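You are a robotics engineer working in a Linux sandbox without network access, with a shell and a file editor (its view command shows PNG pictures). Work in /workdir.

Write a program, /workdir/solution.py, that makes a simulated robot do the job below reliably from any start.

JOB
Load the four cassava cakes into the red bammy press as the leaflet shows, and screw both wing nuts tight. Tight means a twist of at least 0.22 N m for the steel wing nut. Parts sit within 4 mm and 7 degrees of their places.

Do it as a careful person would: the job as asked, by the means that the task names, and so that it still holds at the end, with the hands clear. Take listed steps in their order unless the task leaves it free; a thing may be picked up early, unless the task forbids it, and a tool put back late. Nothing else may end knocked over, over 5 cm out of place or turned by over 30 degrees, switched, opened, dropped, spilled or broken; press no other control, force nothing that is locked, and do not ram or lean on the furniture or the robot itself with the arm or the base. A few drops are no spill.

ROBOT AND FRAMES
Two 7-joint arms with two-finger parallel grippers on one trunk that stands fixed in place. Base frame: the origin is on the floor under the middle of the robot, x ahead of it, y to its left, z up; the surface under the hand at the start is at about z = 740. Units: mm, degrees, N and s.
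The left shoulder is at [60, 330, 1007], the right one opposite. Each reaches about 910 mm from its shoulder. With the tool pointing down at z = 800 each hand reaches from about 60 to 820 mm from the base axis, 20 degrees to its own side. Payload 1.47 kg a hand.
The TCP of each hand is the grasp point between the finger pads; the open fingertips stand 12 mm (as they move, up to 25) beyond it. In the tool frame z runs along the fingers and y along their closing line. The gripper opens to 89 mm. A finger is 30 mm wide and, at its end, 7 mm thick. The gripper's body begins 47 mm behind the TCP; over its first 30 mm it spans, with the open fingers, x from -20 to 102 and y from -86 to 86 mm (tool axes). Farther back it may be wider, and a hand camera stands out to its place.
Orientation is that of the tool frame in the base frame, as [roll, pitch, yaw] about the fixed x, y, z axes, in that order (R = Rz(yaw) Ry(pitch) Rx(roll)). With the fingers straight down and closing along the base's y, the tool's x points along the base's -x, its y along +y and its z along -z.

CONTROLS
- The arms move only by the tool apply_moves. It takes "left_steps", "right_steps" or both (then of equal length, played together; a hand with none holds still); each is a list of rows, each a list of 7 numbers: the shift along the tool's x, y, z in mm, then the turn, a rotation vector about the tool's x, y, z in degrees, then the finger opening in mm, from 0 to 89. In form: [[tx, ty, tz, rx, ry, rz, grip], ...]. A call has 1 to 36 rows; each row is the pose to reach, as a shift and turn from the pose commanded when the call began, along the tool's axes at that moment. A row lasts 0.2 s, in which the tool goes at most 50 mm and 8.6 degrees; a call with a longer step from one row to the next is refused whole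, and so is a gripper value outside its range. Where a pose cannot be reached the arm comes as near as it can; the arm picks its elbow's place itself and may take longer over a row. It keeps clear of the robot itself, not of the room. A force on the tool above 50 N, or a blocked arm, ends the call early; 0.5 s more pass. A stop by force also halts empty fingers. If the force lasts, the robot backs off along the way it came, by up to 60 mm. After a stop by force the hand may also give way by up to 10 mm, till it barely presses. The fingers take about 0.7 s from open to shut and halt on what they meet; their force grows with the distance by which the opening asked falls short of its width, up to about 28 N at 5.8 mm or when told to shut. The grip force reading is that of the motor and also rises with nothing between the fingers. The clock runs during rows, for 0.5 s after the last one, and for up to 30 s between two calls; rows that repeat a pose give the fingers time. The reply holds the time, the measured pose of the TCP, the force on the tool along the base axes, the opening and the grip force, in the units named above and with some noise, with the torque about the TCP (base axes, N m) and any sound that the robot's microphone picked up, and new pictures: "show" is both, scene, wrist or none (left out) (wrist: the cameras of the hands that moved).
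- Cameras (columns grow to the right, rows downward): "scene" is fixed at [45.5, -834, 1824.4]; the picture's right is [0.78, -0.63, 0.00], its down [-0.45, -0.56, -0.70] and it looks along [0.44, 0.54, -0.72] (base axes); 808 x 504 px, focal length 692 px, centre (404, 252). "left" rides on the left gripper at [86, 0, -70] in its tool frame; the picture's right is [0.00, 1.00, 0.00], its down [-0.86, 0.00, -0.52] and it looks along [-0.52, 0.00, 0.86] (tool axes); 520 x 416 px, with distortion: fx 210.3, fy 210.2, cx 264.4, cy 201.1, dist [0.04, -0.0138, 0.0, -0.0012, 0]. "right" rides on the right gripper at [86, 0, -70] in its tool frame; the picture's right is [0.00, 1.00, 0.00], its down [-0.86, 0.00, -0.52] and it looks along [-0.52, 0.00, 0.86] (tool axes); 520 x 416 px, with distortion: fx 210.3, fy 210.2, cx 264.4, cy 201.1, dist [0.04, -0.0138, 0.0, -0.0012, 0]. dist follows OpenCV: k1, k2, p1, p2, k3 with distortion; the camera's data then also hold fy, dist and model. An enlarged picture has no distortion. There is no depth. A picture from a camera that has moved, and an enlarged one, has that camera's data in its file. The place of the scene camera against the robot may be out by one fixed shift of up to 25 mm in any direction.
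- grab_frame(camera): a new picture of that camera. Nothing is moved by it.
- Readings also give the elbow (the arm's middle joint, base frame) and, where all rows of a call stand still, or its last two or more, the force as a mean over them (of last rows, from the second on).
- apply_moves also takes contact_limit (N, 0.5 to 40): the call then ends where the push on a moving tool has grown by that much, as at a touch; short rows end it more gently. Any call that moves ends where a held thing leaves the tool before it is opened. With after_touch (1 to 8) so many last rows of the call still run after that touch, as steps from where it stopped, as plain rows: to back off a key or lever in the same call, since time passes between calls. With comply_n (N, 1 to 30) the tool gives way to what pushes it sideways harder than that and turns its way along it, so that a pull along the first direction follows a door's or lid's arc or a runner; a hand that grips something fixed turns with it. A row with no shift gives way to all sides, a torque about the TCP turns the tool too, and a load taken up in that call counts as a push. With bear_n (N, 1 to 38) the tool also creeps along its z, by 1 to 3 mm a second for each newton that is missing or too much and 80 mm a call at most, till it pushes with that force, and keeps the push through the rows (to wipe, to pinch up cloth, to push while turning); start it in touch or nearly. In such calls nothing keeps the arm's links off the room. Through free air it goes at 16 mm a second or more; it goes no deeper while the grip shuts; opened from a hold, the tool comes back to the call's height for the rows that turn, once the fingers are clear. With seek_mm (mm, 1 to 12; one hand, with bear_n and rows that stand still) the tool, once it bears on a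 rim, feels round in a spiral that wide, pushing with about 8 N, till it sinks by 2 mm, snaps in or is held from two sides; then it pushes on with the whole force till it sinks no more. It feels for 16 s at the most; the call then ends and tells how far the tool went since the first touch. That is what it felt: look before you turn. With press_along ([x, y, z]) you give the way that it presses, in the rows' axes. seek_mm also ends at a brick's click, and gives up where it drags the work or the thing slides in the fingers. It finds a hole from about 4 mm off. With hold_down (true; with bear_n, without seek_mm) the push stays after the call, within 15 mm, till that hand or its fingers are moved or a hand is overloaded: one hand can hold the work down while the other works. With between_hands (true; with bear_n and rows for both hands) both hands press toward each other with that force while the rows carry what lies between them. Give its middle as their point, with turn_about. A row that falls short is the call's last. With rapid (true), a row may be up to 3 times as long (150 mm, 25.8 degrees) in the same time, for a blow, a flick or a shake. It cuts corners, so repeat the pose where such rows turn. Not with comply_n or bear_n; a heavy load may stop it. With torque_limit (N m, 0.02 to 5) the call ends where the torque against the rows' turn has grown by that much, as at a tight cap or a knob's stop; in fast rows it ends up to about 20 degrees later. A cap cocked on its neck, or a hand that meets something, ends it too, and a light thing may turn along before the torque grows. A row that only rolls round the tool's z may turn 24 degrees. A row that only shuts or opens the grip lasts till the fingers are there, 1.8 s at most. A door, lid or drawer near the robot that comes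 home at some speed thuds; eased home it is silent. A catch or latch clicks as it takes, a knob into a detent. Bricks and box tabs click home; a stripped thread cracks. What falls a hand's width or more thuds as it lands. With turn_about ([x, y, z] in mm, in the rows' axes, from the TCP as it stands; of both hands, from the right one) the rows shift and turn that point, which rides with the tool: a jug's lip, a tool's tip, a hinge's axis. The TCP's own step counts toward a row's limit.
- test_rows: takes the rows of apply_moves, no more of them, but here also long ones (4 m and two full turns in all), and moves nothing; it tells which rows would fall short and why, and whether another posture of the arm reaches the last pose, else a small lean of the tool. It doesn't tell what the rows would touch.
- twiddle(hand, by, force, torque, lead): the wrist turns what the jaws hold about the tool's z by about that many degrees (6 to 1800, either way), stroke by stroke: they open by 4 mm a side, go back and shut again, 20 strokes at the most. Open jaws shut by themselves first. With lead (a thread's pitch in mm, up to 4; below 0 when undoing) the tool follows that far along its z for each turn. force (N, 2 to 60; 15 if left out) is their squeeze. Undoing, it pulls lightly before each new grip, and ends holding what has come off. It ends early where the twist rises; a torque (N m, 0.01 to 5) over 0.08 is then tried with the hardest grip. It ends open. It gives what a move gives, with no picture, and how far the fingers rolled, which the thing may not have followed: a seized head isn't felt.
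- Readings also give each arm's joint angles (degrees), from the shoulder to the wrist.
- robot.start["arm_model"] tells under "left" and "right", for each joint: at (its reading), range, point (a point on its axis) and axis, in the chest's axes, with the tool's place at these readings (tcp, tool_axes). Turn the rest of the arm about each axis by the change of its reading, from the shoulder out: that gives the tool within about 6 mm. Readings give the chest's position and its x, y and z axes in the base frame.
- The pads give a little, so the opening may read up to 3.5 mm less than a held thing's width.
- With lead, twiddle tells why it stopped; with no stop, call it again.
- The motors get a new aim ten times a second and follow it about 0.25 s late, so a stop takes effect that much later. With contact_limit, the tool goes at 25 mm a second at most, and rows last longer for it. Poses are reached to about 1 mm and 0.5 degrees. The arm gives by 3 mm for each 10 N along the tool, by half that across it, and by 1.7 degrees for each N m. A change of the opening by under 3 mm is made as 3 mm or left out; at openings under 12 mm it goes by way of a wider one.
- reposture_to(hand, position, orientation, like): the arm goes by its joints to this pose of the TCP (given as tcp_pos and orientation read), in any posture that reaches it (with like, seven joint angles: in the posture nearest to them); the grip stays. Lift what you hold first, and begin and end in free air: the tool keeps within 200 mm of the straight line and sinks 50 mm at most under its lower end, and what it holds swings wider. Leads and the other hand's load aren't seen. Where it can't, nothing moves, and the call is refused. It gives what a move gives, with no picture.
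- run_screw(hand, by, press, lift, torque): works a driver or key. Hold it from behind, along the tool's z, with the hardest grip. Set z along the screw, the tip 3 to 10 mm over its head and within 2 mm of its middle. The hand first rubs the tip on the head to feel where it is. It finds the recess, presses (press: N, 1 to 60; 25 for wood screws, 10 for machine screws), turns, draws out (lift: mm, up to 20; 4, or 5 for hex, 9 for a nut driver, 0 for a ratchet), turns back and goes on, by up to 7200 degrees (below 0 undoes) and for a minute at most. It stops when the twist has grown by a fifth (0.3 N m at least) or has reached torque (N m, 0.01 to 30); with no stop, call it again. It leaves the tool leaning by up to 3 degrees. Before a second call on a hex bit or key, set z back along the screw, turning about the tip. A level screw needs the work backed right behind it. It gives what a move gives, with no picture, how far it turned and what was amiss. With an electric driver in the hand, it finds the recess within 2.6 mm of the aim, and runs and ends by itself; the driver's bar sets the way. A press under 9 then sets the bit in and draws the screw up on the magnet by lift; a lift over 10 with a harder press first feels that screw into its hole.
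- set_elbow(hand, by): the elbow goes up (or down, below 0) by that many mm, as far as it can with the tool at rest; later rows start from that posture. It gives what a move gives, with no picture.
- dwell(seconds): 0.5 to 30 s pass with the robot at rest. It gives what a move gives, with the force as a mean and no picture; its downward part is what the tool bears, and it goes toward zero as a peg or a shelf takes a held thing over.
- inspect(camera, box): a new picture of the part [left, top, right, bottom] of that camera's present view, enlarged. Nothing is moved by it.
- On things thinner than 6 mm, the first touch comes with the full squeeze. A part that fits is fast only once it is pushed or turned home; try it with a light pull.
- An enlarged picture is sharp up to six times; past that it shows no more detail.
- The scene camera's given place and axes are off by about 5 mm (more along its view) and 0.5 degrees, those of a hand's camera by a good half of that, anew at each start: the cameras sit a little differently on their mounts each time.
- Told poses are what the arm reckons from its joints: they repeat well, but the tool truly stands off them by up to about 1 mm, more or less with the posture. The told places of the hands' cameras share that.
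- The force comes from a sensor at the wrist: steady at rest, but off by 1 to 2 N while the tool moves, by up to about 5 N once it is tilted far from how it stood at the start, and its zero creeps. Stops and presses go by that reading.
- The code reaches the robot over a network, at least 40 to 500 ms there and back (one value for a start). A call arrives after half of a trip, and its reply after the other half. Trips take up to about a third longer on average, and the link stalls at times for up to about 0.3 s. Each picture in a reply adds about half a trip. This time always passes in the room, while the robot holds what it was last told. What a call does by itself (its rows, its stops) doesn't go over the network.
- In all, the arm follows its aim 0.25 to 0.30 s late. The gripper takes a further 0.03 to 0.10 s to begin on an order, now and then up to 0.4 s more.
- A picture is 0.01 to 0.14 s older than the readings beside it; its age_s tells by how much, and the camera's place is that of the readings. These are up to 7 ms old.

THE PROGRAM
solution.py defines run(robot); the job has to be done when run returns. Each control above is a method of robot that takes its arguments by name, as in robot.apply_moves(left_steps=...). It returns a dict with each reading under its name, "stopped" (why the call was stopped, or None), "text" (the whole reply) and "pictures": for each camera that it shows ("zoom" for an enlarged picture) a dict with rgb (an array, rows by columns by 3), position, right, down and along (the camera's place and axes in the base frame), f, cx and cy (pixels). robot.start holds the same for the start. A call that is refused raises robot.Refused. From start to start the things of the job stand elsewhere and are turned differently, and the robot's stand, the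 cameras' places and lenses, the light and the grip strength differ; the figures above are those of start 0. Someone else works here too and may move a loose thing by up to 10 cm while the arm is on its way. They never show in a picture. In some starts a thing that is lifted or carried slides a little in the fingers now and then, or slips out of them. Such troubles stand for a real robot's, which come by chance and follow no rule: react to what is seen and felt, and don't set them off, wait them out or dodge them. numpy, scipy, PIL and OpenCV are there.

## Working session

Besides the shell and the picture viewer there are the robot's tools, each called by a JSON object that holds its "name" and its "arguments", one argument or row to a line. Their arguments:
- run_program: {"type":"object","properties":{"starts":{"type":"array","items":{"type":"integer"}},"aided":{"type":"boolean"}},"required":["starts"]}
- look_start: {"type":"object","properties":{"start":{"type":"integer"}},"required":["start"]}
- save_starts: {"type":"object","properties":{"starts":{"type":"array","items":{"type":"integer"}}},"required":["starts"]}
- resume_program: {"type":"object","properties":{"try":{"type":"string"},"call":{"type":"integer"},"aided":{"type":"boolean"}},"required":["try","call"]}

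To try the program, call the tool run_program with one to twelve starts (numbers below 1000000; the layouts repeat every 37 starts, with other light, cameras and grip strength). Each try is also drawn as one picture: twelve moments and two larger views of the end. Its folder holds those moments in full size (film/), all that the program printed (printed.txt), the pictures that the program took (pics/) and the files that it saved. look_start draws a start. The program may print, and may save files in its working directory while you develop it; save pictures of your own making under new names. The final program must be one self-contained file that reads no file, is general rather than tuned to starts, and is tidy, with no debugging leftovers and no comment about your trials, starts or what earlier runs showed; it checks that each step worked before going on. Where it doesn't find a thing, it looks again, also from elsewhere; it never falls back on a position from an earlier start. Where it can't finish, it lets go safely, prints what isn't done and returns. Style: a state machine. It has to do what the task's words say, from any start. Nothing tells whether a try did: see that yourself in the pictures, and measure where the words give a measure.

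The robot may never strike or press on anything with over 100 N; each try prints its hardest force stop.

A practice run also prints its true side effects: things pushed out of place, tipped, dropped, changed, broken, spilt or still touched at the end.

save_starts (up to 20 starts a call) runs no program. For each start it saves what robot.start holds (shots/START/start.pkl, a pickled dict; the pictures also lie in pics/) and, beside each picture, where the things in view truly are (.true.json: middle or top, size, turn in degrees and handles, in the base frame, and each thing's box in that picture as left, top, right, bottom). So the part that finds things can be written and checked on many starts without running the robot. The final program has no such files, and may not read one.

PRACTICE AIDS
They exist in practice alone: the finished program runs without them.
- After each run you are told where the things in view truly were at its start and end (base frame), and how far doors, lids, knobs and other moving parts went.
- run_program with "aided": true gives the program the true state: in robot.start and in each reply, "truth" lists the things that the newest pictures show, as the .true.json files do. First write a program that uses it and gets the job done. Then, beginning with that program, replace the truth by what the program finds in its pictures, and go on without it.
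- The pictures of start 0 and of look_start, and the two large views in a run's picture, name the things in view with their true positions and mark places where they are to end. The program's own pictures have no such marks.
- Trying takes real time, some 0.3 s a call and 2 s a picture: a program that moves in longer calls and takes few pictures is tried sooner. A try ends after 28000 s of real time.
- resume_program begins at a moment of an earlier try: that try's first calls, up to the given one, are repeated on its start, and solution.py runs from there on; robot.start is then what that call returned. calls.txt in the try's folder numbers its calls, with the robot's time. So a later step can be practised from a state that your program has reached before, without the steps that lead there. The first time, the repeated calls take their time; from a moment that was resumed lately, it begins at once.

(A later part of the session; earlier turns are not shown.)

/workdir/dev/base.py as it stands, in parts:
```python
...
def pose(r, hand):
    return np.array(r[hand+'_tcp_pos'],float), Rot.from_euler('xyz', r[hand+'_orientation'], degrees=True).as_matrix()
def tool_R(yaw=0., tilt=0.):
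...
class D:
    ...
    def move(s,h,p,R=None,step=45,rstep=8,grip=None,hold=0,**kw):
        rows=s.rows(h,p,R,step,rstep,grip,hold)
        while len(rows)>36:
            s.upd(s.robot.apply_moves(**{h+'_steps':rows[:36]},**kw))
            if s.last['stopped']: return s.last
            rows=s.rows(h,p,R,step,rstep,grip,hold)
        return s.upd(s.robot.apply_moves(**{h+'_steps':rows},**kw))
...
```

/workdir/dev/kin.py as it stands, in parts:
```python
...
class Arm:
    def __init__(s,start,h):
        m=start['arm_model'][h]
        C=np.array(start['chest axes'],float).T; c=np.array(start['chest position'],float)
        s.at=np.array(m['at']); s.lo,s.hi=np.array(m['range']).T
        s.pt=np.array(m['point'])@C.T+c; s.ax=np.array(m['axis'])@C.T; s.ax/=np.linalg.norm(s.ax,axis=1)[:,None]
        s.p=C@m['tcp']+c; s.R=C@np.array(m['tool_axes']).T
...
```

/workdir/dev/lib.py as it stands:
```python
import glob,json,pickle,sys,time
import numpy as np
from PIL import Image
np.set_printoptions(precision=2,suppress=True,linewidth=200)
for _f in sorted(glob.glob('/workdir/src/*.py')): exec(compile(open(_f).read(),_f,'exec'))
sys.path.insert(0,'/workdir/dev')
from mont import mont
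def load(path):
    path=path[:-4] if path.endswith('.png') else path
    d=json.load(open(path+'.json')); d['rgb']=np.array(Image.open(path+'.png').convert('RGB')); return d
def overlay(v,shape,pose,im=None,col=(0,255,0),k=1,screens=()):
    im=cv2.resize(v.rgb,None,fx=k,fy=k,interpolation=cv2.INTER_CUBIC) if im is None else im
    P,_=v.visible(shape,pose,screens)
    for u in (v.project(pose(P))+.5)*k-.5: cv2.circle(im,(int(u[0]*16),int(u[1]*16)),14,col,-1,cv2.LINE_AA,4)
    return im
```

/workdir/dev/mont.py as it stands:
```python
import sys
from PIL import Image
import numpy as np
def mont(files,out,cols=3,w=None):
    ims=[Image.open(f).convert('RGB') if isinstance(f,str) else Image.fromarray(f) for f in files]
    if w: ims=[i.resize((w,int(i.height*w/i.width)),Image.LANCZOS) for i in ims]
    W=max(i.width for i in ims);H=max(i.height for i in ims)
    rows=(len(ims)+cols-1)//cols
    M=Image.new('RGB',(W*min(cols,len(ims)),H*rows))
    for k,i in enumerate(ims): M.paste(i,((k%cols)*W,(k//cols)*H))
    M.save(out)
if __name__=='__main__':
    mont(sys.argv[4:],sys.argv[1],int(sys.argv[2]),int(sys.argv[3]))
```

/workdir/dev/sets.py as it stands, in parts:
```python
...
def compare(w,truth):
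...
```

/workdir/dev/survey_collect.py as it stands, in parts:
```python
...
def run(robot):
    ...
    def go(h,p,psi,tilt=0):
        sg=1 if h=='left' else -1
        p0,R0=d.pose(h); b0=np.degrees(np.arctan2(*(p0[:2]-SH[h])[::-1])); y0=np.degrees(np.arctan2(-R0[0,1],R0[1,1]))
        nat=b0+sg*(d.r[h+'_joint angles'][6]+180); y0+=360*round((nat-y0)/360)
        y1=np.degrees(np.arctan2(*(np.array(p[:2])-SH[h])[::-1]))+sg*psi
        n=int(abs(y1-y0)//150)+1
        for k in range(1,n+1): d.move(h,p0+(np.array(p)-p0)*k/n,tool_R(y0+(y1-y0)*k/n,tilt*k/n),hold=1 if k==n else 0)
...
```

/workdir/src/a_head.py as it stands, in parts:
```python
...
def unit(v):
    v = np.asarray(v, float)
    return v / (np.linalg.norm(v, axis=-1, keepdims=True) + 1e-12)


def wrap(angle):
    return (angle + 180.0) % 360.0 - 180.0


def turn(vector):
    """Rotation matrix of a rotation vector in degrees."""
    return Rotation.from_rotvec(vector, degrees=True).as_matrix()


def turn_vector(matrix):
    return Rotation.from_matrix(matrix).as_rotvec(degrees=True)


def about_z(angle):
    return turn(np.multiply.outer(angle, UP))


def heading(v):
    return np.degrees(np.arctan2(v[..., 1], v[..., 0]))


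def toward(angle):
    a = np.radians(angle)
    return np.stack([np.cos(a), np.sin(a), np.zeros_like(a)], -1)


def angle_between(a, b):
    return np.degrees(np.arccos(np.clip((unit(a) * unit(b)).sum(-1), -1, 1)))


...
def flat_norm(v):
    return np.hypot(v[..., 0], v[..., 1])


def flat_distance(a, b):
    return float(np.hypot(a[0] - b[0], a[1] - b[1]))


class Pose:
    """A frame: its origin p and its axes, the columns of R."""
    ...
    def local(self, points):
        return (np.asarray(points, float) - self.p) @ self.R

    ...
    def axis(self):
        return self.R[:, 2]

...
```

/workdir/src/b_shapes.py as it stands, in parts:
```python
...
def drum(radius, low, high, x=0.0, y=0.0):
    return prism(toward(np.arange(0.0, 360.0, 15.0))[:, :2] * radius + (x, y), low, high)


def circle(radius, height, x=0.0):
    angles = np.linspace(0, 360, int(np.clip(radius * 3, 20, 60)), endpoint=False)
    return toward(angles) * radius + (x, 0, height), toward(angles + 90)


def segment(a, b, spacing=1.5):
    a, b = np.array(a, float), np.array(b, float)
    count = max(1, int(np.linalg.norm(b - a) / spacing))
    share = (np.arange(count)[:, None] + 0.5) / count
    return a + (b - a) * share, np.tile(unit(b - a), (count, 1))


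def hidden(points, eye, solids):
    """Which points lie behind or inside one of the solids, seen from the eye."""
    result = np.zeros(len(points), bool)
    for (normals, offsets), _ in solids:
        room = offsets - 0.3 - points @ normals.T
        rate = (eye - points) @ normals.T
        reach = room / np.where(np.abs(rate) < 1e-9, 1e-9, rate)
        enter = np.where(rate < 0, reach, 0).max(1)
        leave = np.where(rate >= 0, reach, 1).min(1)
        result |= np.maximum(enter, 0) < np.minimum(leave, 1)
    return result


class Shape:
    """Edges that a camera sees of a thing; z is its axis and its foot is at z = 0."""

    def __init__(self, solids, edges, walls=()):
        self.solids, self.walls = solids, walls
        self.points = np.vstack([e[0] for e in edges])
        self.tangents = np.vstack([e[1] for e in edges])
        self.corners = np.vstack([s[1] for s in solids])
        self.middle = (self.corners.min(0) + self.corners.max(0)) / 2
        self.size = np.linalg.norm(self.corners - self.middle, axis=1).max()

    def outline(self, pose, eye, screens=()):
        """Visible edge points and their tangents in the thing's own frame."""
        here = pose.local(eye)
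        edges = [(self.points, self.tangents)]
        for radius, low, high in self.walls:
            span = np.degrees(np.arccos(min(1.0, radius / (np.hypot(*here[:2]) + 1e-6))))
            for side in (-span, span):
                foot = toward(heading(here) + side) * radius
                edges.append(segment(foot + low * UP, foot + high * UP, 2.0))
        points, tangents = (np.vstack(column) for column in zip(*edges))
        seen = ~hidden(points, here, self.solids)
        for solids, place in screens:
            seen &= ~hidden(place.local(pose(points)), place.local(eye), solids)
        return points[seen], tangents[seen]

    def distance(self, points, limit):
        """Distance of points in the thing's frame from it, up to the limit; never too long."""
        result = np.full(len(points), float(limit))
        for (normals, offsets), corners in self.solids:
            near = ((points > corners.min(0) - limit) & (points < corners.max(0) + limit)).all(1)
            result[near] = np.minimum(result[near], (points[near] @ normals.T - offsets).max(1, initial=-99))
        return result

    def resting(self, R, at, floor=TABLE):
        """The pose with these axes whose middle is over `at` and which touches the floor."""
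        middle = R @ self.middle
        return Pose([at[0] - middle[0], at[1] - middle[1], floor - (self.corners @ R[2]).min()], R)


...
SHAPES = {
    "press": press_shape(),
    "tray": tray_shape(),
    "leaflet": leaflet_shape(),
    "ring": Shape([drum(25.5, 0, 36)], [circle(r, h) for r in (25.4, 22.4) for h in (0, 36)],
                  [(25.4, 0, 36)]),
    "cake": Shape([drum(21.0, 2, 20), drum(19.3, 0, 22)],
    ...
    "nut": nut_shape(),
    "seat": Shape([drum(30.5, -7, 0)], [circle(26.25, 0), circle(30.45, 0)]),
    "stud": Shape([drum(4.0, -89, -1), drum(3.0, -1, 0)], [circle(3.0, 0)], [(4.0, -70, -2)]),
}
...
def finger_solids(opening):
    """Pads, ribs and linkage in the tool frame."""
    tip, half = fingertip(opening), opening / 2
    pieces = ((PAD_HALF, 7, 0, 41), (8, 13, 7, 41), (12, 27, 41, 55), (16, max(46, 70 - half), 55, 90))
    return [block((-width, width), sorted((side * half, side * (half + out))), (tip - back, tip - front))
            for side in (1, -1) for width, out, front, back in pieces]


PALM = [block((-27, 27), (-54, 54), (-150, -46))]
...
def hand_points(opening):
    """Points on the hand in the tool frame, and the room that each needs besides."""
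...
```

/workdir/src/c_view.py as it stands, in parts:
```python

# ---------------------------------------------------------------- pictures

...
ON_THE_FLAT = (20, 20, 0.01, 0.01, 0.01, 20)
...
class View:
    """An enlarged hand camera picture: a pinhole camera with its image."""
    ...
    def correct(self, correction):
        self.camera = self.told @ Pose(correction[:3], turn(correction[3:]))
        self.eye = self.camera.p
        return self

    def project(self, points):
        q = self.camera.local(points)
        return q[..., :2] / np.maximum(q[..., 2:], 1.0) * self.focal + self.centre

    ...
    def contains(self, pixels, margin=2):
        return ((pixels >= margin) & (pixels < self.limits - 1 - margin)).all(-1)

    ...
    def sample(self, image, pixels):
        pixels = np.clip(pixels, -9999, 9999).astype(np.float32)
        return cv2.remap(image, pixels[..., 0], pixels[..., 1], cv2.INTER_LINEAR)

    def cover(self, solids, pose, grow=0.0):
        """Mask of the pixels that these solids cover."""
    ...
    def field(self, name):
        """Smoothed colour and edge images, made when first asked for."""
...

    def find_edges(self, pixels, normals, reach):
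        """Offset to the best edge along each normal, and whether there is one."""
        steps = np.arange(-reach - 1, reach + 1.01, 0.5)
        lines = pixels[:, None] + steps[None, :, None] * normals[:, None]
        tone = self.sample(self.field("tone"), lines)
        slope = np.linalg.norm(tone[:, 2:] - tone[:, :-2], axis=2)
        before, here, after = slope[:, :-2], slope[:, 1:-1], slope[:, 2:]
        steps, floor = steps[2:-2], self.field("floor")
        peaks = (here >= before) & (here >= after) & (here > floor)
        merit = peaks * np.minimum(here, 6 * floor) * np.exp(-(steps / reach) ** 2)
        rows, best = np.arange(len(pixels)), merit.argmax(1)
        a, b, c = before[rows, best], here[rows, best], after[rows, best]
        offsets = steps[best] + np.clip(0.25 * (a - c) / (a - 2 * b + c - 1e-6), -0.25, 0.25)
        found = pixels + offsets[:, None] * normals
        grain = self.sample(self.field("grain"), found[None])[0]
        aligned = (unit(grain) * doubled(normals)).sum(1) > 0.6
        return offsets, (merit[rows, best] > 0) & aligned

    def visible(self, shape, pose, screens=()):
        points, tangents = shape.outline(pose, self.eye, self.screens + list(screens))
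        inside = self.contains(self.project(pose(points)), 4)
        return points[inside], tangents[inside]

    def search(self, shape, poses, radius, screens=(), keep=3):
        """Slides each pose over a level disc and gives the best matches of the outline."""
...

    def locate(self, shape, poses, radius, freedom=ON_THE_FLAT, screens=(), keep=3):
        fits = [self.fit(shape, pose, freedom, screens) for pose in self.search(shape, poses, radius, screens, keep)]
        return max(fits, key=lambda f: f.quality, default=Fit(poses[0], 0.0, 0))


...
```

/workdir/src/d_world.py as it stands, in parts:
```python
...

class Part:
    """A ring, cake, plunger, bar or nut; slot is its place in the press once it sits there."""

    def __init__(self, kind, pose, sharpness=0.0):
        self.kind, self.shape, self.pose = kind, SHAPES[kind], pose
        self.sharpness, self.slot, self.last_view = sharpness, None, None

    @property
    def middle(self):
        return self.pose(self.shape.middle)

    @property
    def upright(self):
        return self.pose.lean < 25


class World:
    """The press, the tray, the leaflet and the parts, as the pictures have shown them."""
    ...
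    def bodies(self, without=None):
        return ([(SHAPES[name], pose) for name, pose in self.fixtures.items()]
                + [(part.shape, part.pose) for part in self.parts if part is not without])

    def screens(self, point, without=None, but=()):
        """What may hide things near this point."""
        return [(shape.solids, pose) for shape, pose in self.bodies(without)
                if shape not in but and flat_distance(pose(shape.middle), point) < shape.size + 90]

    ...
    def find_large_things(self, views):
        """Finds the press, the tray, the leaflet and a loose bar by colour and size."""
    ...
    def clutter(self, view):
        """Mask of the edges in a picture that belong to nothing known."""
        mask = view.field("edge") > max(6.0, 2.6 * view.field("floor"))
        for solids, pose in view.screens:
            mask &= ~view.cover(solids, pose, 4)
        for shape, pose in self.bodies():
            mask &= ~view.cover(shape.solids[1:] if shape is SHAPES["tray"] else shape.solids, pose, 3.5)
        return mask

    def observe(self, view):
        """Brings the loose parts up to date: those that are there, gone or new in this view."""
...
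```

```bash
cd /workdir && python - <<'EOF'
s=open('src/b_shapes.py').read()
a=s.index('def hidden'); b=s.index('    def distance(self')
s=s[:a]+'''class Shape:
    """A thing's convex pieces and the edges that a camera sees; z is its axis, its foot at z = 0."""

    def __init__(self, solids, edges=(), walls=(), bore=0.0):
        self.solids, self.walls, self.bore = solids, walls, bore
        self.edges = list(edges)
        self.corners = np.vstack([s[1] for s in solids])
        self.low, self.high = self.corners.min(0), self.corners.max(0)
        self.middle = (self.low + self.high) / 2
        self.size = np.linalg.norm(self.corners - self.middle, axis=1).max()

    def hides(self, points, eye):
        """Which points lie behind or inside it, seen from the eye (all in its own frame)."""
        result, rays = np.zeros(len(points), bool), eye - points
        for (normals, offsets), _ in self.solids:
            room, rate = offsets - 0.3 - points @ normals.T, rays @ normals.T
            reach = room / np.where(np.abs(rate) < 1e-9, 1e-9, rate)
            result |= np.where(rate < 0, reach, 0).max(1).clip(0) < np.where(rate >= 0, reach, 1).min(1).clip(max=1)
        if self.bore:
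            shares = [np.clip((z - points[:, 2:]) / (rays[:, 2:] + 1e-9), 0, 1) for z in (0, self.high[2])]
            result &= np.maximum(*[flat_norm(points + share * rays) for share in shares]) > self.bore + 0.1
        return result

    def outline(self, pose, eye, screens=()):
        """Edge points and their tangents in its own frame, without those that are hidden."""
        here, edges = pose.local(eye), list(self.edges)
        for radius, low, high in self.walls:
            span = np.degrees(np.arccos(min(1.0, radius / (flat_norm(here) + 1e-6))))
            for side in (-span, span):
                foot = toward(heading(here) + side) * radius
                edges.append(segment(foot + low * UP, foot + high * UP, 2.0))
        points, tangents = (np.vstack(column) for column in zip(*edges))
        seen = ~self.hides(points, here)
        for shape, place in screens:
            seen[seen] = ~shape.hides(place.local(pose(points[seen])), place.local(eye))
        return points[seen], tangents[seen]

'''+s[b:]
s=s.replace('''                  [(25.4, 0, 36)]),''','''                  [(25.4, 0, 36)], bore=22.5),''')
s=s.replace('''    "seat": Shape([drum(30.5, -7, 0)], [circle(26.25, 0), circle(30.45, 0)]),
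''','')
open('src/b_shapes.py','w').write(s)

s=open('src/c_view.py').read()
s=s.replace('''    def locate(self, shape, poses, radius, freedom=ON_THE_FLAT, screens=(), keep=3):
        fits = [self.fit(shape, pose, freedom, screens) for pose in self.search(shape, poses, radius, screens, keep)]
''','''    def locate(self, shape, poses, radius, freedom=ON_THE_FLAT, screens=(), frame=np.eye(3)):
        fits = [self.fit(shape, pose, freedom, screens, frame) for pose in self.search(shape, poses, radius, screens)]
''')
open('src/c_view.py','w').write(s)

s=open('src/d_world.py').read()
s=s.replace("return [(shape.solids, pose) for shape, pose in self.bodies(without)\n                if shape not in but","return [(shape, pose) for shape, pose in self.bodies(without)\n                if shape not in but")
s=s.replace('''        for solids, pose in view.screens:
            mask &= ~view.cover(solids, pose, 4)''','''        for shape, pose in view.screens:
            mask &= ~view.cover(shape.solids, pose, 4)''')
s=s.replace('''class Part:''','''def drain_holes(view, press):
    """The drain holes that a picture shows: their places on the press and their pixels."""
    fit = view.locate(SHAPES["press"], [press], 10)
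    holes = np.array([toward(a) * DRAIN_RADIUS + (x, 0, PLATE_TOP - TABLE) for x in SEATS for a in range(0, 360, 60)])
    red, scale = cv2.GaussianBlur(view.rgb[..., 0], (0, 0), 0.6), view.scale(press.p)
    darkness = 1 - red / (cv2.medianBlur(red, 2 * int(5 * scale) + 1) + 1.0)
    places, pixels = [], []
    for hole in holes:
        pixel, reach = view.project(fit.pose(hole)), int(3.6 * view.scale(fit.pose(hole))) + 1
        if fit.quality < 0.4 or not view.contains(pixel, reach + 1):
            continue
        u, v = pixel.round().astype(int) - reach
        patch = darkness[v:v + 2 * reach + 1, u:u + 2 * reach + 1]
        weights = np.clip(patch / max(patch.max(), 1e-3) - 0.3, 0, 0.4)
        if patch.max() > 0.3 and weights.sum() - weights[1:-1, 1:-1].sum() < 0.05:
            places.append(hole)
            pixels.append([u, v] + np.tensordot(np.indices(patch.shape)[::-1], weights, 2) / weights.sum())
    return np.array(places), np.array(pixels)


class Part:''')
open('src/d_world.py','w').write(s)
EOF
cat > src/e_hand.py <<'EOF'
# ---------------------------------------------------------------- the arms

class Trouble(Exception):
    """A step did not work out; the job looks again and goes on from what it then sees."""


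def tool_axes(yaw, tilt):
    """Fingers down with the camera trailing the heading yaw; tilt leans the fingers toward it."""
    return about_z(yaw) @ turn(np.multiply.outer(tilt, [0.0, -1.0, 0.0])) @ np.diag([-1.0, 1.0, -1.0])


def straight(start, end, step):
    """Poses along the straight way from one pose to another, at most step mm apart."""
    vector = turn_vector(start.R.T @ end.R)
    count = int(max(np.linalg.norm(end.p - start.p) / step, np.linalg.norm(vector) / min(step, 7))) + 1
    return [Pose(start.p + (end.p - start.p) * s, start.R @ turn(vector * s)) for s in np.arange(1, count + 1) / count]


class Hand:
    """One arm with its gripper and camera."""

    def __init__(self, robot, name, readings, world):
        self.robot, self.name, self.readings, self.world = robot, name, readings, world
        self.side = 1 if name == "left" else -1
        self.shoulder = np.add(readings["chest position"], (60, 330 * self.side, 0))
        self.asked = min(89.0, self.read("opening"))
        self.correction, self.calibrated = np.zeros(6), False
        place = self.shoulder + (240, 230 * self.side, 70)
        self.parking = Pose(place, tool_axes(heading(place - self.shoulder) + 60 * self.side, 0.0))

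    def read(self, name):
        return self.readings[f"{self.name}_{name}"]

    @property
    def pose(self):
        return Pose(self.read("tcp_pos"), Rotation.from_euler("xyz", self.read("orientation"), degrees=True).as_matrix())

    def command(self, control, **arguments):
        reply = getattr(self.robot, control)(**arguments)
        self.readings.update(reply)
        return reply

    # Reach

    def twist_of(self, positions, axes):
        """The tool's yaw against the arm's bearing, 0 to 360 over the range of the last joint."""
        return self.side * (heading(axes[..., 1]) - 90 - heading(positions - self.shoulder)) % 360

    @property
    def twist(self):
        joint = 180 + self.read("joint angles")[6]
        return joint + wrap(self.twist_of(self.pose.p, self.pose.R) - joint)

    def slack(self, positions, axes):
        """How far tool poses lie inside the arm's range, in mm or degrees; below 0 is outside."""
        z = axes[..., 2]
        wrist = positions - 247 * z - self.shoulder
        outward = toward(heading(wrist))
        forearm = outward
        for _ in range(3):
            inward = unit(dot(forearm, z)[..., None] * z - forearm)
            arm = wrist + 76 * inward
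            length = np.linalg.norm(arm, axis=-1)
            drop = (np.arccos(np.clip((length ** 2 + 351 ** 2 - 298 ** 2) / (2 * 351 * length), -1, 1))
                    + np.radians(12.7) - np.arcsin(arm[..., 2] / length))[..., None]
            forearm = toward(heading(arm)) * np.cos(drop) - UP * np.sin(drop)
        return np.minimum.reduce([
            638 - length, flat_norm(arm) - 190, flat_norm(wrist + self.shoulder) - 290,
            3 * (angle_between(axes[..., 0], inward) - 10), 3 * (angle_between(z, forearm) - 18),
            angle_between(inward, outward) - 85])

    def gaps(self, positions, axes, opening, without=None, load=None):
        """For each tool pose, the free room round each point of the hand and of its load."""
        points, room = hand_points(round(opening))
        if load is not None:
            points, room = np.vstack([points, load]), np.r_[room, np.zeros(len(load))]
        cloud = positions[:, None] + points @ np.swapaxes(axes, 1, 2)
        return self.world.distance(cloud, 26, without) - room, cloud[..., 2] - TABLE - room

    # Moving

    def follow(self, poses, **options):
        """Moves through the poses; gives the reason if the robot stopped on the way."""
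        poses = list(poses)
        while poses:
            here, rows = self.pose, [np.zeros(6)]
            while poses and len(rows) <= 36:
                row = np.r_[here.local(poses[0].p), turn_vector(here.R.T @ poses[0].R)]
                if len(rows) > 1 and (np.linalg.norm(row[3:]) > 150 or np.linalg.norm(row[3:] - rows[-1][3:]) > 8.5):
                    break
                rows.append(row)
                poses.pop(0)
            steps = [[*map(float, row), float(self.asked)] for row in rows[1:]]
            stopped = self.command("apply_moves", **{f"{self.name}_steps": steps}, **options)["stopped"]
            if stopped:
                return stopped
        return None

    def go(self, poses):
        """Follows the poses through free air and checks that it has arrived."""
        stopped = self.follow([*poses, poses[-1]])
        distance, angle = self.pose.gap(poses[-1])
        if stopped or distance > 5 or angle > 3:
            raise Trouble(stopped or f"the {self.name} arm fell {distance:.0f} mm and {angle:.0f} degrees short")

    def go_straight(self, goal, step=20):
        self.go(straight(self.pose, goal, step))

    def settle(self, goal, tolerance=0.35):
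        """Takes out what is left of the level distance to the goal."""
        for _ in range(3):
            if flat_distance(self.pose.p, goal.p) > tolerance:
                self.go([goal])

    def lower(self, goal, force, step=1.5):
        """Goes down gently until it is at the goal or meets this force; gives what is left."""
        self.follow(straight(self.pose, goal, step), contact_limit=force)
        return self.pose.p[2] - goal.p[2]

    def set_opening(self, opening):
        self.asked = float(np.clip(opening, 0, 89))
        self.follow([self.pose])

    def travel(self, goal, opening=None, without=None, load=None):
        """Rises, swings round the shoulder as low as is safe, and sinks to the goal."""
        opening = self.asked if opening is None else opening
        start = self.pose
        way = self.way(start, goal, max(opening, self.asked), without, load)
        rise = straight(start, way[0], 20) + way[:1] if way[0].p[2] > start.p[2] + 1 else []
        if rise and opening != self.asked:
            self.go(rise)
            rise = []
        self.asked = opening
        sink = way[-1:] + straight(way[-1], goal, 20) if way[-1].p[2] > goal.p[2] + 1 else []
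        self.go(rise + way + sink)

    def way(self, start, goal, opening, without, load):
        def described(pose, twist):
            offset = pose.p - self.shoulder
            yaw = heading(offset) + self.side * twist
            tilt = np.degrees(np.arctan2(pose.axis @ toward(yaw), -pose.axis[2]))
            return np.r_[heading(offset), flat_norm(offset), twist, tilt, turn_vector(tool_axes(yaw, tilt).T @ pose.R)]

        a, b = described(start, self.twist), described(goal, self.twist_of(goal.p, goal.R))
        least = min(0.0, self.slack(start.p, start.R), self.slack(goal.p, goal.R)) - 2
        fine = np.linspace(0, 1, 400)[:, None]
        timings = (fine, np.minimum(1, 2 * fine), np.maximum(0, 2 * fine - 1))
        options = sorted((z + 0.2 * bulge + 8 * timing, z, bulge, timing)
                         for z in np.arange(min(start.p[2], goal.p[2]), 1150, 12)
                         for bulge in (0, 80, 170) for timing in range(3))
        shapes = {}
        for _, z, bulge, timing in options:
            if (bulge, timing) not in shapes:
                values = a + (b - a) * np.hstack([fine, fine, np.tile(timings[timing], 5)])
                radius = values[:, 1:2] - bulge * np.sin(np.pi * fine)
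                shapes[bulge, timing] = (self.shoulder + toward(values[:, 0]) * radius,
                                         tool_axes(values[:, 0] + self.side * values[:, 2], values[:, 3]) @ turn(values[:, 4:]))
            positions, axes = shapes[bulge, timing]
            positions[:, 2] = np.linspace(max(z, start.p[2]), max(z, goal.p[2]), len(fine))
            turned = np.linalg.norm(np.diff(axes, axis=0), axis=(1, 2)) / np.radians(6.5) / np.sqrt(2)
            progress = np.r_[0, np.cumsum(np.maximum(np.linalg.norm(np.diff(positions, axis=0), axis=1) / 32, turned))]
            rows = np.searchsorted(progress, np.linspace(0, progress[-1], int(progress[-1]) + 2)).clip(max=len(fine) - 1)
            positions, axes = positions[rows], axes[rows]
            if self.slack(positions, axes).min() > least:
                around, above = self.gaps(positions, axes, opening, without, load)
                if around.min() > 11 and above.min() > 50:
                    return [Pose(p, R) for p, R in zip(positions, axes)]
        raise Trouble(f"the {self.name} arm has no free way")

    def untangle(self):
        """Brings the joints back to their usual posture, at the parking place."""
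        orientation = Rotation.from_matrix(self.parking.R).as_euler("xyz", degrees=True)
        self.command("reposture_to", hand=self.name, position=self.parking.p.tolist(),
                     orientation=orientation.tolist(), like=[-44.0, -8.0, 0.0, 110.0, 0.0, 78.0, -120.0])

    def park(self):
        if self.pose.gap(self.parking)[0] > 10:
            self.travel(self.parking)
        if np.abs(self.read("joint angles"))[[2, 4]].max() > 60:
            self.untangle()

    # Looking

    def view(self, box):
        reply = self.robot.inspect(camera=self.name, box=[int(value) for value in box])
        fingers = Shape(finger_solids(self.read("opening")) + PALM)
        return View(reply["pictures"]["zoom"], self.correction, [(fingers, self.pose)])

    def look(self, point, radius):
        """An enlarged picture of what lies within the radius of this point."""
        there = (self.pose @ Pose(CAMERA_PLACE, CAMERA_AXES)).local(point)
        half = np.array([5, 4]) * np.clip(round(radius * CAMERA_FOCAL / there[2] / 4), 9, 52)
        centre = np.clip((there[:2] / there[2] * CAMERA_FOCAL + CAMERA_CENTRE).round(), half, CAMERA_SIZE - half)
        return self.view([*(centre - half), *(centre + half)])

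    def viewpoint(self, point, distance, twists, slant=20):
        """The easiest pose from which the camera sees the point that far off the tool's axis."""
        twists, tilts = (grid.ravel() for grid in np.meshgrid(twists, np.arange(-30.0, 31, 10)))
        axes = tool_axes(heading(point - self.shoulder) + self.side * twists, tilts)
        positions = point - axes @ (CAMERA_PLACE + distance * turn([0, -slant, 0]) @ UP)
        around, above = self.gaps(positions, axes, self.asked)
        slack = self.slack(positions, axes)
        costs = np.abs(tilts) + np.maximum(0, 25 - slack) + 0.05 * np.abs(self.twist_of(positions, axes) - self.twist)
        costs[(slack < 0) | (around.min(1) < 12) | (above.min(1) < 55)] = np.inf
        best = costs.argmin()
        return Pose(positions[best], axes[best]) if np.isfinite(costs[best]) else None

    def calibrate(self, trust):
        """Finds how the camera sits on the hand, from the press's drain holes seen from three sides.

        The press's pose is fitted along, within trust (mm) of where it was thought to be.
        """
        press, sightings = self.world.press, []
        point = press([np.clip(press.local(self.shoulder)[0] - 20, -1, 1) * 33, 0, PLATE_TOP - TABLE])
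        for first in (20, 100, 180, 260):
            pose = self.viewpoint(point, 200, np.arange(first, first + 51, 10.0)) if len(sightings) < 3 else None
            if pose:
                self.travel(pose)
                view = self.look(point, 110)
                places, pixels = drain_holes(view, press)
                sightings += [(view, places, pixels)] * (len(places) >= 9)
        if not sightings:
            return

        def moved(x):
            return Pose(press.p + (x[6], x[7], 0), about_z(x[8]) @ press.R)

        def misses(x):
            found = [(view.correct(x[:6]).project(moved(x)(places)) - pixels).ravel() for view, places, pixels in sightings]
            return np.concatenate([*found, 0.7 * x / (4, 4, 4, 0.5, 0.5, 0.5, trust, trust, trust / 8)])

        x = least_squares(misses, np.zeros(9), loss="soft_l1", f_scale=0.5).x
        if np.median(np.abs(misses(x))) < 1:
            self.correction, self.calibrated = x[:6], True
            self.world.fixtures["press"] = moved(x)


EOF
cat > dev/harness.py <<'EOF'
"""dev only: wraps the robot, logs calls, exposes truth"""
import glob,time,pickle,sys,traceback
import numpy as np
np.set_printoptions(precision=2,suppress=True,linewidth=220)
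def sources(ns,upto='z'):
    for f in sorted(glob.glob('/workdir/src/*.py')):
        if f.split('/')[-1][0]<=upto: exec(compile(open(f).read(),f,'exec'),ns)
class Spy:
    def __init__(s,robot):
        s._r=robot; s.start=robot.start; s.Refused=robot.Refused; s.n=0; s.f=open('log.txt','w',buffering=1); s.truth={}; s.t0=time.time(); s.real=0
    def log(s,*a): print(f'[{s.n}]',*a,file=s.f)
    def __getattr__(s,name):
        fn=getattr(s._r,name)
        def call(**kw):
            t=time.time(); r=fn(**kw); s.real+=time.time()-t; s.n+=1
            h='left' if ('left_steps' in kw or kw.get('hand')=='left' or kw.get('camera')=='left') else 'right'
            if 'truth' in r: s.seen=r['truth']
            o={k:v for k,v in kw.items() if not k.endswith('_steps') and k not in('hand','camera')}
            if name=='inspect': s.log(h[0],'inspect',kw['box']); return r
            n=len(kw.get(h+'_steps',[])); g=kw[h+'_steps'][-1][6] if n else ''
            if h+'_tcp_pos' in r:
                s.log(h[0],name[:5],n,o or '',f"t{r['clock']:.0f}",r[h+'_tcp_pos'],r[h+'_orientation'],'F',r[h+'_force'],'op',g and round(g,1),r[h+'_opening'],r[h+'_gripper_force'],'q',[round(a) for a in r[h+'_joint angles']],(r.get('stopped') or '')[:150], *(['SOUND',r[k]] for k in r if 'sound' in k))
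            if name in('twiddle','run_screw') or 'seek_mm' in kw: s.log('   ',{k:v for k,v in r.items() if not k.startswith(('left','right','chest','pictures','text','truth'))},'T',r[h+'_torque'])
            return r
        return call
EOF
cat > solution.py <<'EOF'
import sys; sys.path.insert(0,'/workdir/dev')
from harness import *
sources(globals(),'e')
def run(robot):
    robot=Spy(robot); world=World(); rd=dict(robot.start)
    hands={n:Hand(robot,n,rd,world) for n in('left','right')}
    views={'left':[],'right':[]}; seen={}
    PTS={'left':[(470,260),(770,220)],'right':[(480,-130),(780,-170),(720,-540),(460,-520)]}
    hands['right'].park()
    for n in('left','right'):
        h=hands[n]
        for p in PTS[n]:
            h.travel(h.viewpoint(np.array([*p,TABLE]),420,[18.,25.],10))
            for box in ([10,15,270,223],[250,15,510,223]):
                views[n].append(h.view(box))
                for t in robot.seen: seen[t['name']+str(t['centre'])]=t
        if n=='left': h.park()
    world.find_large_things(views['left']+views['right'])
    print('press',world.press.p,heading(world.press.R[:,0]))
    for n,tr in(('right',8),('left',0.7)):
        h=hands[n]; h.calibrate(tr); h.park()
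        print(n,h.calibrated,h.correction,world.press.p,round(heading(world.press.R[:,0]),2))
    robot.grab_frame(camera='scene')
    for t in robot.seen: seen[t['name']+str(t['centre'])]=t
    pickle.dump(([(v.picture,hands[n].correction,v.screens[0][1].p,v.screens[0][1].R) for n in views for v in views[n]],(world.press.p,world.press.R),list(seen.values())),open('survey.pkl','wb'))
    print('real',time.time()-robot.t0,robot.real)
EOF
```

```text
(no output)
```

{"name": "run_program", "arguments": {
  "starts": [13,15],
  "aided": true
}}

```text
start 13: the program ran to its end; ended at 87 s after 38 calls; force stops 0; side effects: none; picture: runs/011_start13/film.png
truly, at the start (base frame, mm): press ring middle [553.0, 128.0, 758.0], turned 90.0 degrees; cassava cake middle [695.0, -472.0, 755.0], turned -73.0 degrees; wooden plunger middle [764.0, 28.0, 760.0], turned 131.0 degrees; press ring middle [707.0, 274.0, 758.0], turned 65.0 degrees; cassava cake middle [718.0, -549.0, 755.0], turned -73.0 degrees; wooden plunger middle [748.0, 179.0, 760.0], turned 32.0 degrees; press ring middle [611.0, 208.0, 758.0], turned 18.0 degrees; cassava cake middle [771.0, -449.0, 755.0], turned -73.0 degrees; wooden plunger middle [781.0, -100.0, 760.0], turned -74.0 degrees; press ring middle [677.0, 69.0, 758.0], turned 77.0 degrees; cassava cake middle [795.0, -525.0, 755.0], turned -73.0 degrees; wooden plunger middle [743.0, -236.0, 760.0], turned -112.0 degrees; press bar middle [532.0, -153.0, 749.0], turned -89.0 degrees; steel wing nut middle [854.0, 146.0, 749.0], turned 38.0 degrees; steel wing nut middle [779.0, -326.0, 751.0], turned -90.0 degrees
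truly, at the end (base frame, mm): press ring middle [553.0, 128.0, 758.0], turned 90.0 degrees; cassava cake middle [695.0, -472.0, 755.0], turned -73.0 degrees; wooden plunger middle [764.0, 28.0, 760.0], turned 131.0 degrees; press ring middle [707.0, 274.0, 758.0], turned 65.0 degrees; cassava cake middle [718.0, -549.0, 755.0], turned -73.0 degrees; wooden plunger middle [748.0, 179.0, 760.0], turned 32.0 degrees; press ring middle [611.0, 208.0, 758.0], turned 18.0 degrees; cassava cake middle [771.0, -449.0, 755.0], turned -73.0 degrees; wooden plunger middle [781.0, -100.0, 760.0], turned -74.0 degrees; press ring middle [677.0, 69.0, 758.0], turned 77.0 degrees; cassava cake middle [795.0, -525.0, 755.0], turned -73.0 degrees; wooden plunger middle [743.0, -236.0, 760.0], turned -112.0 degrees; press bar middle [532.0, -153.0, 749.0], turned -89.0 degrees; steel wing nut middle [854.0, 146.0, 749.0], turned 38.0 degrees; steel wing nut middle [779.0, -326.0, 751.0], turned -90.0 degrees
press [ 659.27 -139.17  740.  ] 89.84904258327282
right True [-1.15 -2.3   3.75 -0.04 -0.12 -0.01] [ 665.95 -140.32  740.  ] 89.99
left True [-1.64 -1.11 -0.91 -0.36 -0.01 -0.09] [ 662.1  -141.99  740.  ] 89.98
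real 65.78063464164734 61.95295071601868

start 15: the program ran to its end; ended at 73 s after 36 calls; force stops 0; side effects: none; picture: runs/011_start15/film.png
truly, at the start (base frame, mm): press ring middle [528.0, 76.0, 758.0], turned 132.0 degrees; cassava cake middle [599.0, -589.0, 755.0], turned -115.0 degrees; wooden plunger middle [530.0, -78.0, 760.0], turned 97.0 degrees; press ring middle [603.0, 32.0, 758.0], turned -97.0 degrees; cassava cake middle [564.0, -661.0, 755.0], turned -115.0 degrees; wooden plunger middle [702.0, 74.0, 760.0], turned 50.0 degrees; press ring middle [792.0, 121.0, 758.0], turned -175.0 degrees; cassava cake middle [671.0, -623.0, 755.0], turned -115.0 degrees; wooden plunger middle [724.0, -343.0, 760.0], turned -87.0 degrees; press ring middle [691.0, -87.0, 758.0], turned -115.0 degrees; cassava cake middle [637.0, -695.0, 755.0], turned -115.0 degrees; wooden plunger middle [663.0, -390.0, 760.0], turned -117.0 degrees; press bar middle [447.0, -274.0, 749.0], turned -96.0 degrees; steel wing nut middle [659.0, -163.0, 749.0], turned 64.0 degrees; steel wing nut middle [683.0, -467.0, 751.0], turned -77.0 degrees
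truly, at the end (base frame, mm): press ring middle [528.0, 76.0, 758.0], turned 132.0 degrees; cassava cake middle [599.0, -589.0, 755.0], turned -115.0 degrees; wooden plunger middle [530.0, -78.0, 760.0], turned 97.0 degrees; press ring middle [603.0, 32.0, 758.0], turned -97.0 degrees; cassava cake middle [564.0, -661.0, 755.0], turned -115.0 degrees; wooden plunger middle [702.0, 74.0, 760.0], turned 50.0 degrees; press ring middle [792.0, 121.0, 758.0], turned -175.0 degrees; cassava cake middle [671.0, -623.0, 755.0], turned -115.0 degrees; wooden plunger middle [724.0, -343.0, 760.0], turned -87.0 degrees; press ring middle [691.0, -87.0, 758.0], turned -115.0 degrees; cassava cake middle [637.0, -695.0, 755.0], turned -115.0 degrees; wooden plunger middle [663.0, -390.0, 760.0], turned -117.0 degrees; press bar middle [447.0, -274.0, 749.0], turned -96.0 degrees; steel wing nut middle [659.0, -163.0, 749.0], turned 64.0 degrees; steel wing nut middle [683.0, -467.0, 751.0], turned -77.0 degrees
press [ 594.95 -281.71  740.  ] 90.25078341067943
right True [-1.9  -0.93  0.09  0.08  0.12  0.06] [ 592.54 -282.8   740.  ] 90.2
left True [ 1.8  -2.39 -2.77 -0.09  0.2  -0.27] [ 591.91 -283.95  740.  ] 90.18
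real 57.02585005760193 53.214200496673584
```

```bash
cd /workdir && cut -c1-200 runs/011_start13/log.txt | tail -22; python dev/mont.py view/a.png 3 400 $(ls runs/011_start13/pics/*_zoom.png | tail -n +13)
```

```text
[16] r inspect [10, 15, 270, 223]
[17] r inspect [250, 15, 510, 223]
[18] r apply 9  t32 [468.3, -530.0, 1084.8] [179.9, -0.2, 129.5] F [-0.1, 0.1, 0.1] op 88.9 88.9 0.1 q [18, -6, -41, 102, -4, 82, -152] 
[19] r inspect [10, 15, 270, 223]
[20] r inspect [250, 15, 510, 223]
[21] r apply 17  t40 [675.8, -176.3, 877.4] [-179.8, -0.2, 164.6] F [-0.2, 0.0, 0.3] op 88.9 88.9 0.1 q [31, 40, -24, 79, 16, 65, -160] 
[22] r inspect [112, 43, 412, 283]
[23] r apply 13  t44 [660.6, -189.4, 878.0] [179.9, -0.3, 95.1] F [0.0, -0.1, 0.0] op 88.9 88.9 0.0 q [41, 39, -38, 85, 26, 64, -97] 
[24] r inspect [112, 43, 412, 283]
[25] r apply 15  t49 [642.1, -176.6, 877.9] [179.8, -0.1, 14.6] F [-0.2, 0.0, 0.1] op 88.9 88.9 0.1 q [54, 42, -53, 89, 36, 66, -21] 
[26] r inspect [112, 42, 412, 282]
[27] r apply 15  t53 [652.3, -156.7, 877.8] [180.0, -0.1, -65.0] F [-0.1, 0.1, -0.1] op 88.9 88.9 0.0 q [58, 52, -63, 83, 47, 74, 56] 
[28] r inspect [112, 43, 412, 283]
[29] r apply 24  t59 [297.3, -558.4, 1076.4] [179.8, -0.2, 75.9] F [0.1, 0.1, -0.1] op 88.9 88.9 0.0 q [102, 33, -155, 126, 14, 85, -134] 
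[30] r repos 0 {'position': [300.0, -559.9, 1076.9], 'orientation': [-179.99999999999997, 0.0, 76.2188752351313], 'like': [-44.0, -8.0, 0.0, 110.0, 0.0, 78.0, -120.0]} t64 [299.9, -560.0, 1076.9] [180
[31] l apply 30  t71 [643.2, -109.7, 879.0] [-179.8, 19.9, -175.6] F [0.2, -0.4, -0.2] op 88.9 88.9 0.1 q [48, 48, -13, 67, -6, 51, -132] 
[32] l inspect [113, 40, 413, 280]
[33] l apply 20  t76 [650.5, -72.5, 873.9] [-179.9, -9.9, -65.8] F [-0.5, -0.2, -0.7] op 88.9 88.9 0.1 q [45, 51, -22, 61, 25, 63, -44] 
[34] l inspect [112, 42, 412, 282]
[35] l apply 7  t79 [635.0, -85.2, 873.2] [179.9, -10.2, -36.1] F [-0.2, 0.1, -0.5] op 88.9 88.9 0.1 q [54, 50, -30, 68, 27, 59, -13] 
[36] l inspect [111, 42, 411, 282]
[37] l apply 29  t86 [298.6, 558.9, 1077.2] [-179.9, 0.1, -75.8] F [-0.4, 0.2, -0.5] op 88.9 88.9 0.0 q [15, -42, -40, 124, -25, 90, -93] 
```

View /workdir/view/a.png

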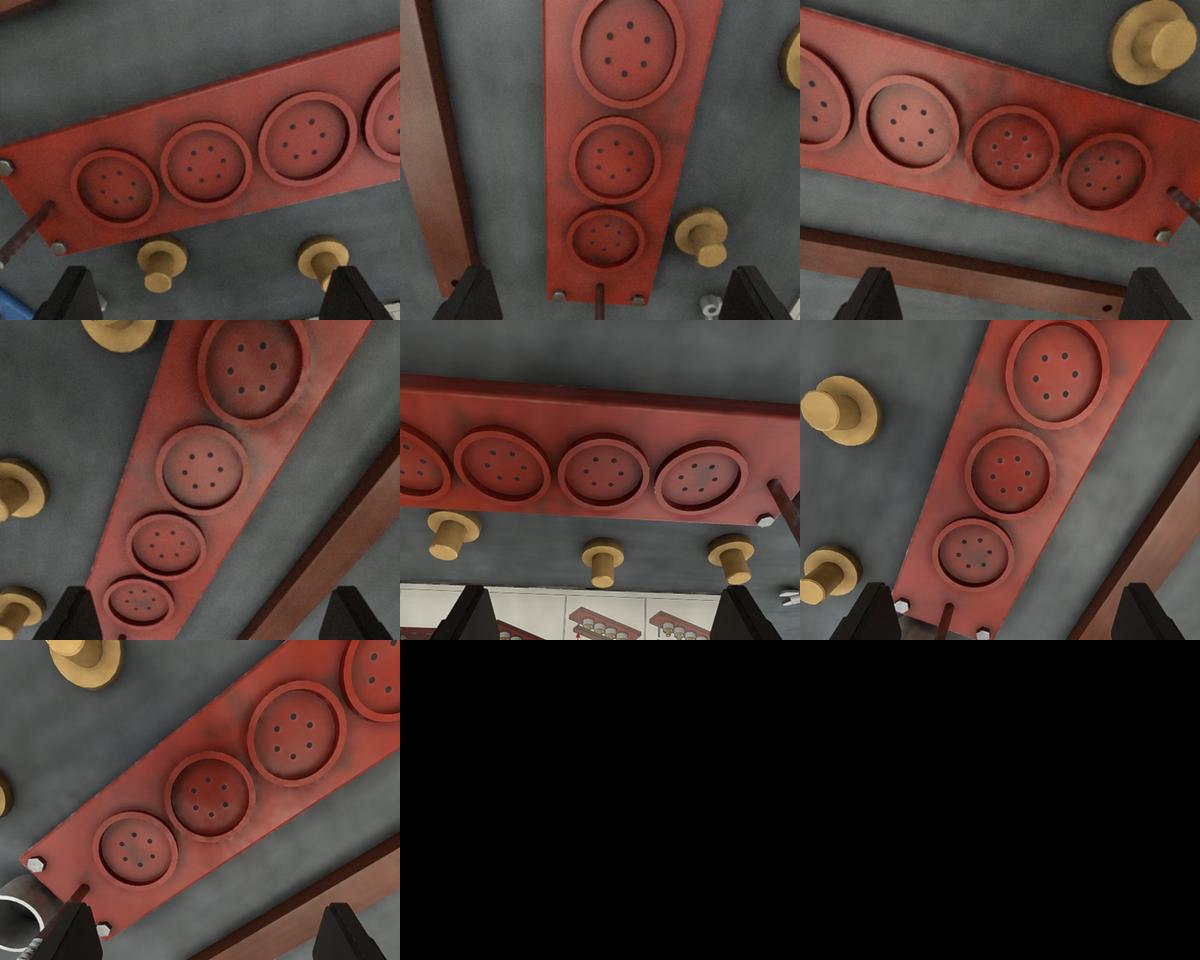

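```bash
cd /workdir && cat > tmp_a.py <<'EOF'
exec(open('dev/sets.py').read())
press=Pose([659.27,-139.17,740],about_z(89.85))
ims=[]
for f in sorted(glob.glob('runs/011_start13/pics/*_zoom.png'))[12:]:
    v=View(load(f)); fit=v.locate(SHAPES['press'],[press],10)
    pl,px=drain_holes(v,press)
    print(f[-12:],fit.pose.p,heading(fit.pose.R[:,0]).round(2),round(fit.quality,2),len(pl),v.field('floor'))
    im=overlay(v,SHAPES['press'],fit.pose)
    for u in px: cv2.circle(im,tuple(u.round().astype(int)),7,(255,255,0),1)
    ims.append(im)
mont(ims[:4],'view/a.png',4,400)
EOF
python tmp_a.py
```

```text
027_zoom.png [ 666.02 -138.4   740.  ] 89.85 0.38 0 3.5786016225814823
029_zoom.png [ 667.47 -141.12  740.  ] 90.05 0.41 18 3.4565456151962284
032_zoom.png [ 665.2 -144.9  740. ] 89.48 0.39 0 3.9938794851303103
034_zoom.png [ 662.92 -145.    740.  ] 90.39 0.37 0 3.746405816078186
040_zoom.png [ 661.73 -140.16  740.  ] 89.93 0.85 20 2.805606555938721
043_zoom.png [ 660.58 -142.72  740.  ] 89.88 0.84 18 2.547641158103943
045_zoom.png [ 660.98 -143.22  740.  ] 89.86 0.85 21 2.7226821660995486
```

View /workdir/view/a.png

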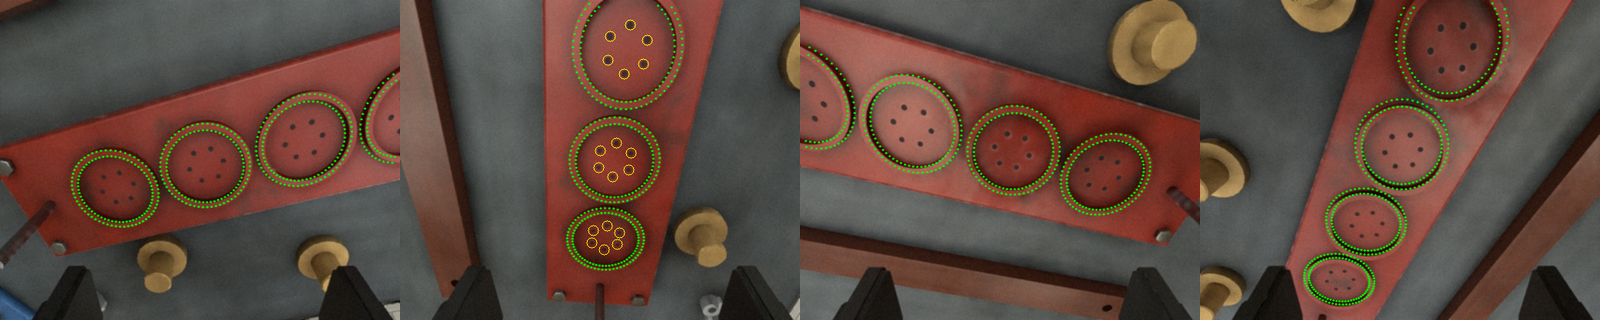

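```bash
cd /workdir && python - <<'EOF'
s=open('src/c_view.py').read()
a=s.index('    def find_edges'); b=s.index('    def visible')
s=s[:a]+'''    def find_edges(self, pixels, normals, reach):
        """Offset to the best edge along each normal, and whether there is one."""
        steps = np.arange(-reach - 1, reach + 1.01, 0.5)
        lines = pixels[:, None] + steps[None, :, None] * normals[:, None]
        aside = 2 * (normals[:, None, ::-1] * (1, -1))
        left, middle, right = (self.sample(self.field("tone"), lines + k * aside) for k in (-1, 0, 1))
        tone = (left + middle + right) / 3
        slope = np.linalg.norm(tone[:, 2:] - tone[:, :-2], axis=2)
        crossing = np.linalg.norm(right - left, axis=2)[:, 2:-2] / 4
        before, here, after = slope[:, :-2], slope[:, 1:-1], slope[:, 2:]
        steps, floor = steps[2:-2], 0.65 * self.field("floor")
        peaks = (here >= before) & (here >= after) & (here > floor) & (crossing < 0.55 * here)
        merit = peaks * np.minimum(here, 8 * floor) * np.exp(-(steps / reach) ** 2)
        rows, best = np.arange(len(pixels)), merit.argmax(1)
        a, b, c = before[rows, best], here[rows, best], after[rows, best]
        return steps[best] + np.clip(0.25 * (a - c) / (a - 2 * b + c - 1e-6), -0.25, 0.25), merit[rows, best] > 0

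'''+s[b:]
open('src/c_view.py','w').write(s)
s=open('src/d_world.py').read()
s=s.replace('''    fit = view.locate(SHAPES["press"], [press], 10)
''','''    fit = view.locate(SHAPES["press"], [press], 12, (20, 20, 4, 0.5, 0.5, 20))
''')
s=s.replace("if fit.quality < 0.4 or not view.contains(pixel, reach + 1):","if not view.contains(pixel, reach + 1):")
s=s.replace("if patch.max() > 0.3 and","if patch.max() > 0.22 and")
open('src/d_world.py','w').write(s)
EOF
python tmp_a.py
cat >> dev/sets.py <<'EOF'
def loadsurvey(d):
    vs,press,truth=pickle.load(open(d+'/survey.pkl','rb'))
    fingers=Shape(finger_solids(89)+PALM)
    return [View(p,c,[(fingers,Pose(tp,tR))]) for p,c,tp,tR in vs],Pose(*press),truth
EOF
cat > tmp_b.py <<'EOF'
exec(open('dev/sets.py').read())
import cProfile,pstats
views,press,truth=loadsurvey('runs/011_start15'); w=World(); w.fixtures['press']=press
pr=cProfile.Profile(); pr.enable()
w.find_large_things(views)
for v in views: w.observe(v)
pr.disable(); print(compare(w,truth))
pstats.Stats(pr).sort_stats('cumtime').print_stats(22)
EOF
python tmp_b.py | cut -c1-150 | grep -v '^$'
```

```text
027_zoom.png [ 666.03 -138.42  740.  ] 89.87 0.38 19 3.5786016225814823
029_zoom.png [ 667.48 -141.15  740.  ] 90.02 0.42 18 3.4565456151962284
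032_zoom.png [ 665.21 -144.92  740.  ] 89.48 0.4 0 3.9938794851303103
034_zoom.png [ 662.86 -144.98  740.  ] 90.35 0.39 0 3.746405816078186
040_zoom.png [ 661.73 -140.16  740.  ] 89.94 0.84 20 2.805606555938721
043_zoom.png [ 660.58 -142.71  740.  ] 89.87 0.84 18 2.547641158103943
045_zoom.png [ 660.97 -143.23  740.  ] 89.87 0.85 21 2.7226821660995486
maxerr 1.6 
         2237797 function calls in 19.804 seconds
   Ordered by: cumulative time
   List reduced from 271 to 22 due to restriction <22>
   ncalls  tottime  percall  cumtime  percall filename:lineno(function)
       12    0.001    0.000   17.410    1.451 /workdir/src/d_world.py:195(observe)
      158    0.071    0.000   17.164    0.109 /workdir/src/d_world.py:169(recognise)
      170    0.005    0.000   17.084    0.100 /workdir/src/c_view.py:154(locate)
       12    0.012    0.001   16.800    1.400 /workdir/src/d_world.py:216(find_small_things)
       23    0.003    0.000   16.646    0.724 /workdir/src/d_world.py:237(identify)
      170    2.656    0.016   13.547    0.080 /workdir/src/c_view.py:105(search)
    34495    2.982    0.000    5.045    0.000 /workdir/src/c_view.py:31(project)
     2475    0.035    0.000    3.803    0.002 /workdir/src/c_view.py:100(visible)
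     2633    0.202    0.000    3.740    0.001 /workdir/src/b_shapes.py:60(outline)
   148691    3.698    0.000    3.698    0.000 {method 'reduce' of 'numpy.ufunc' objects}
      288    0.155    0.001    3.532    0.012 /workdir/src/c_view.py:124(fit)
    10310    1.484    0.000    2.694    0.000 /workdir/src/b_shapes.py:48(hides)
    26130    0.021    0.000    2.446    0.000 {method 'sum' of 'numpy.ndarray' objects}
        1    0.006    0.006    2.394    2.394 /workdir/src/d_world.py:128(find_large_things)
    57517    2.144    0.000    2.158    0.000 /workdir/src/a_head.py:99(local)
     4716    0.061    0.000    1.840    0.000 /workdir/src/c_view.py:48(sample)
     4716    1.305    0.000    1.305    0.000 {remap}
    11633    0.005    0.000    1.154    0.000 {built-in method builtins.max}
        3    0.000    0.000    1.153    0.384 /workdir/src/d_world.py:26(best_rectangle)
      131    0.061    0.000    1.147    0.009 /workdir/src/d_world.py:33(match)
        3    0.151    0.050    1.062    0.354 /workdir/src/d_world.py:13(top_view)
```

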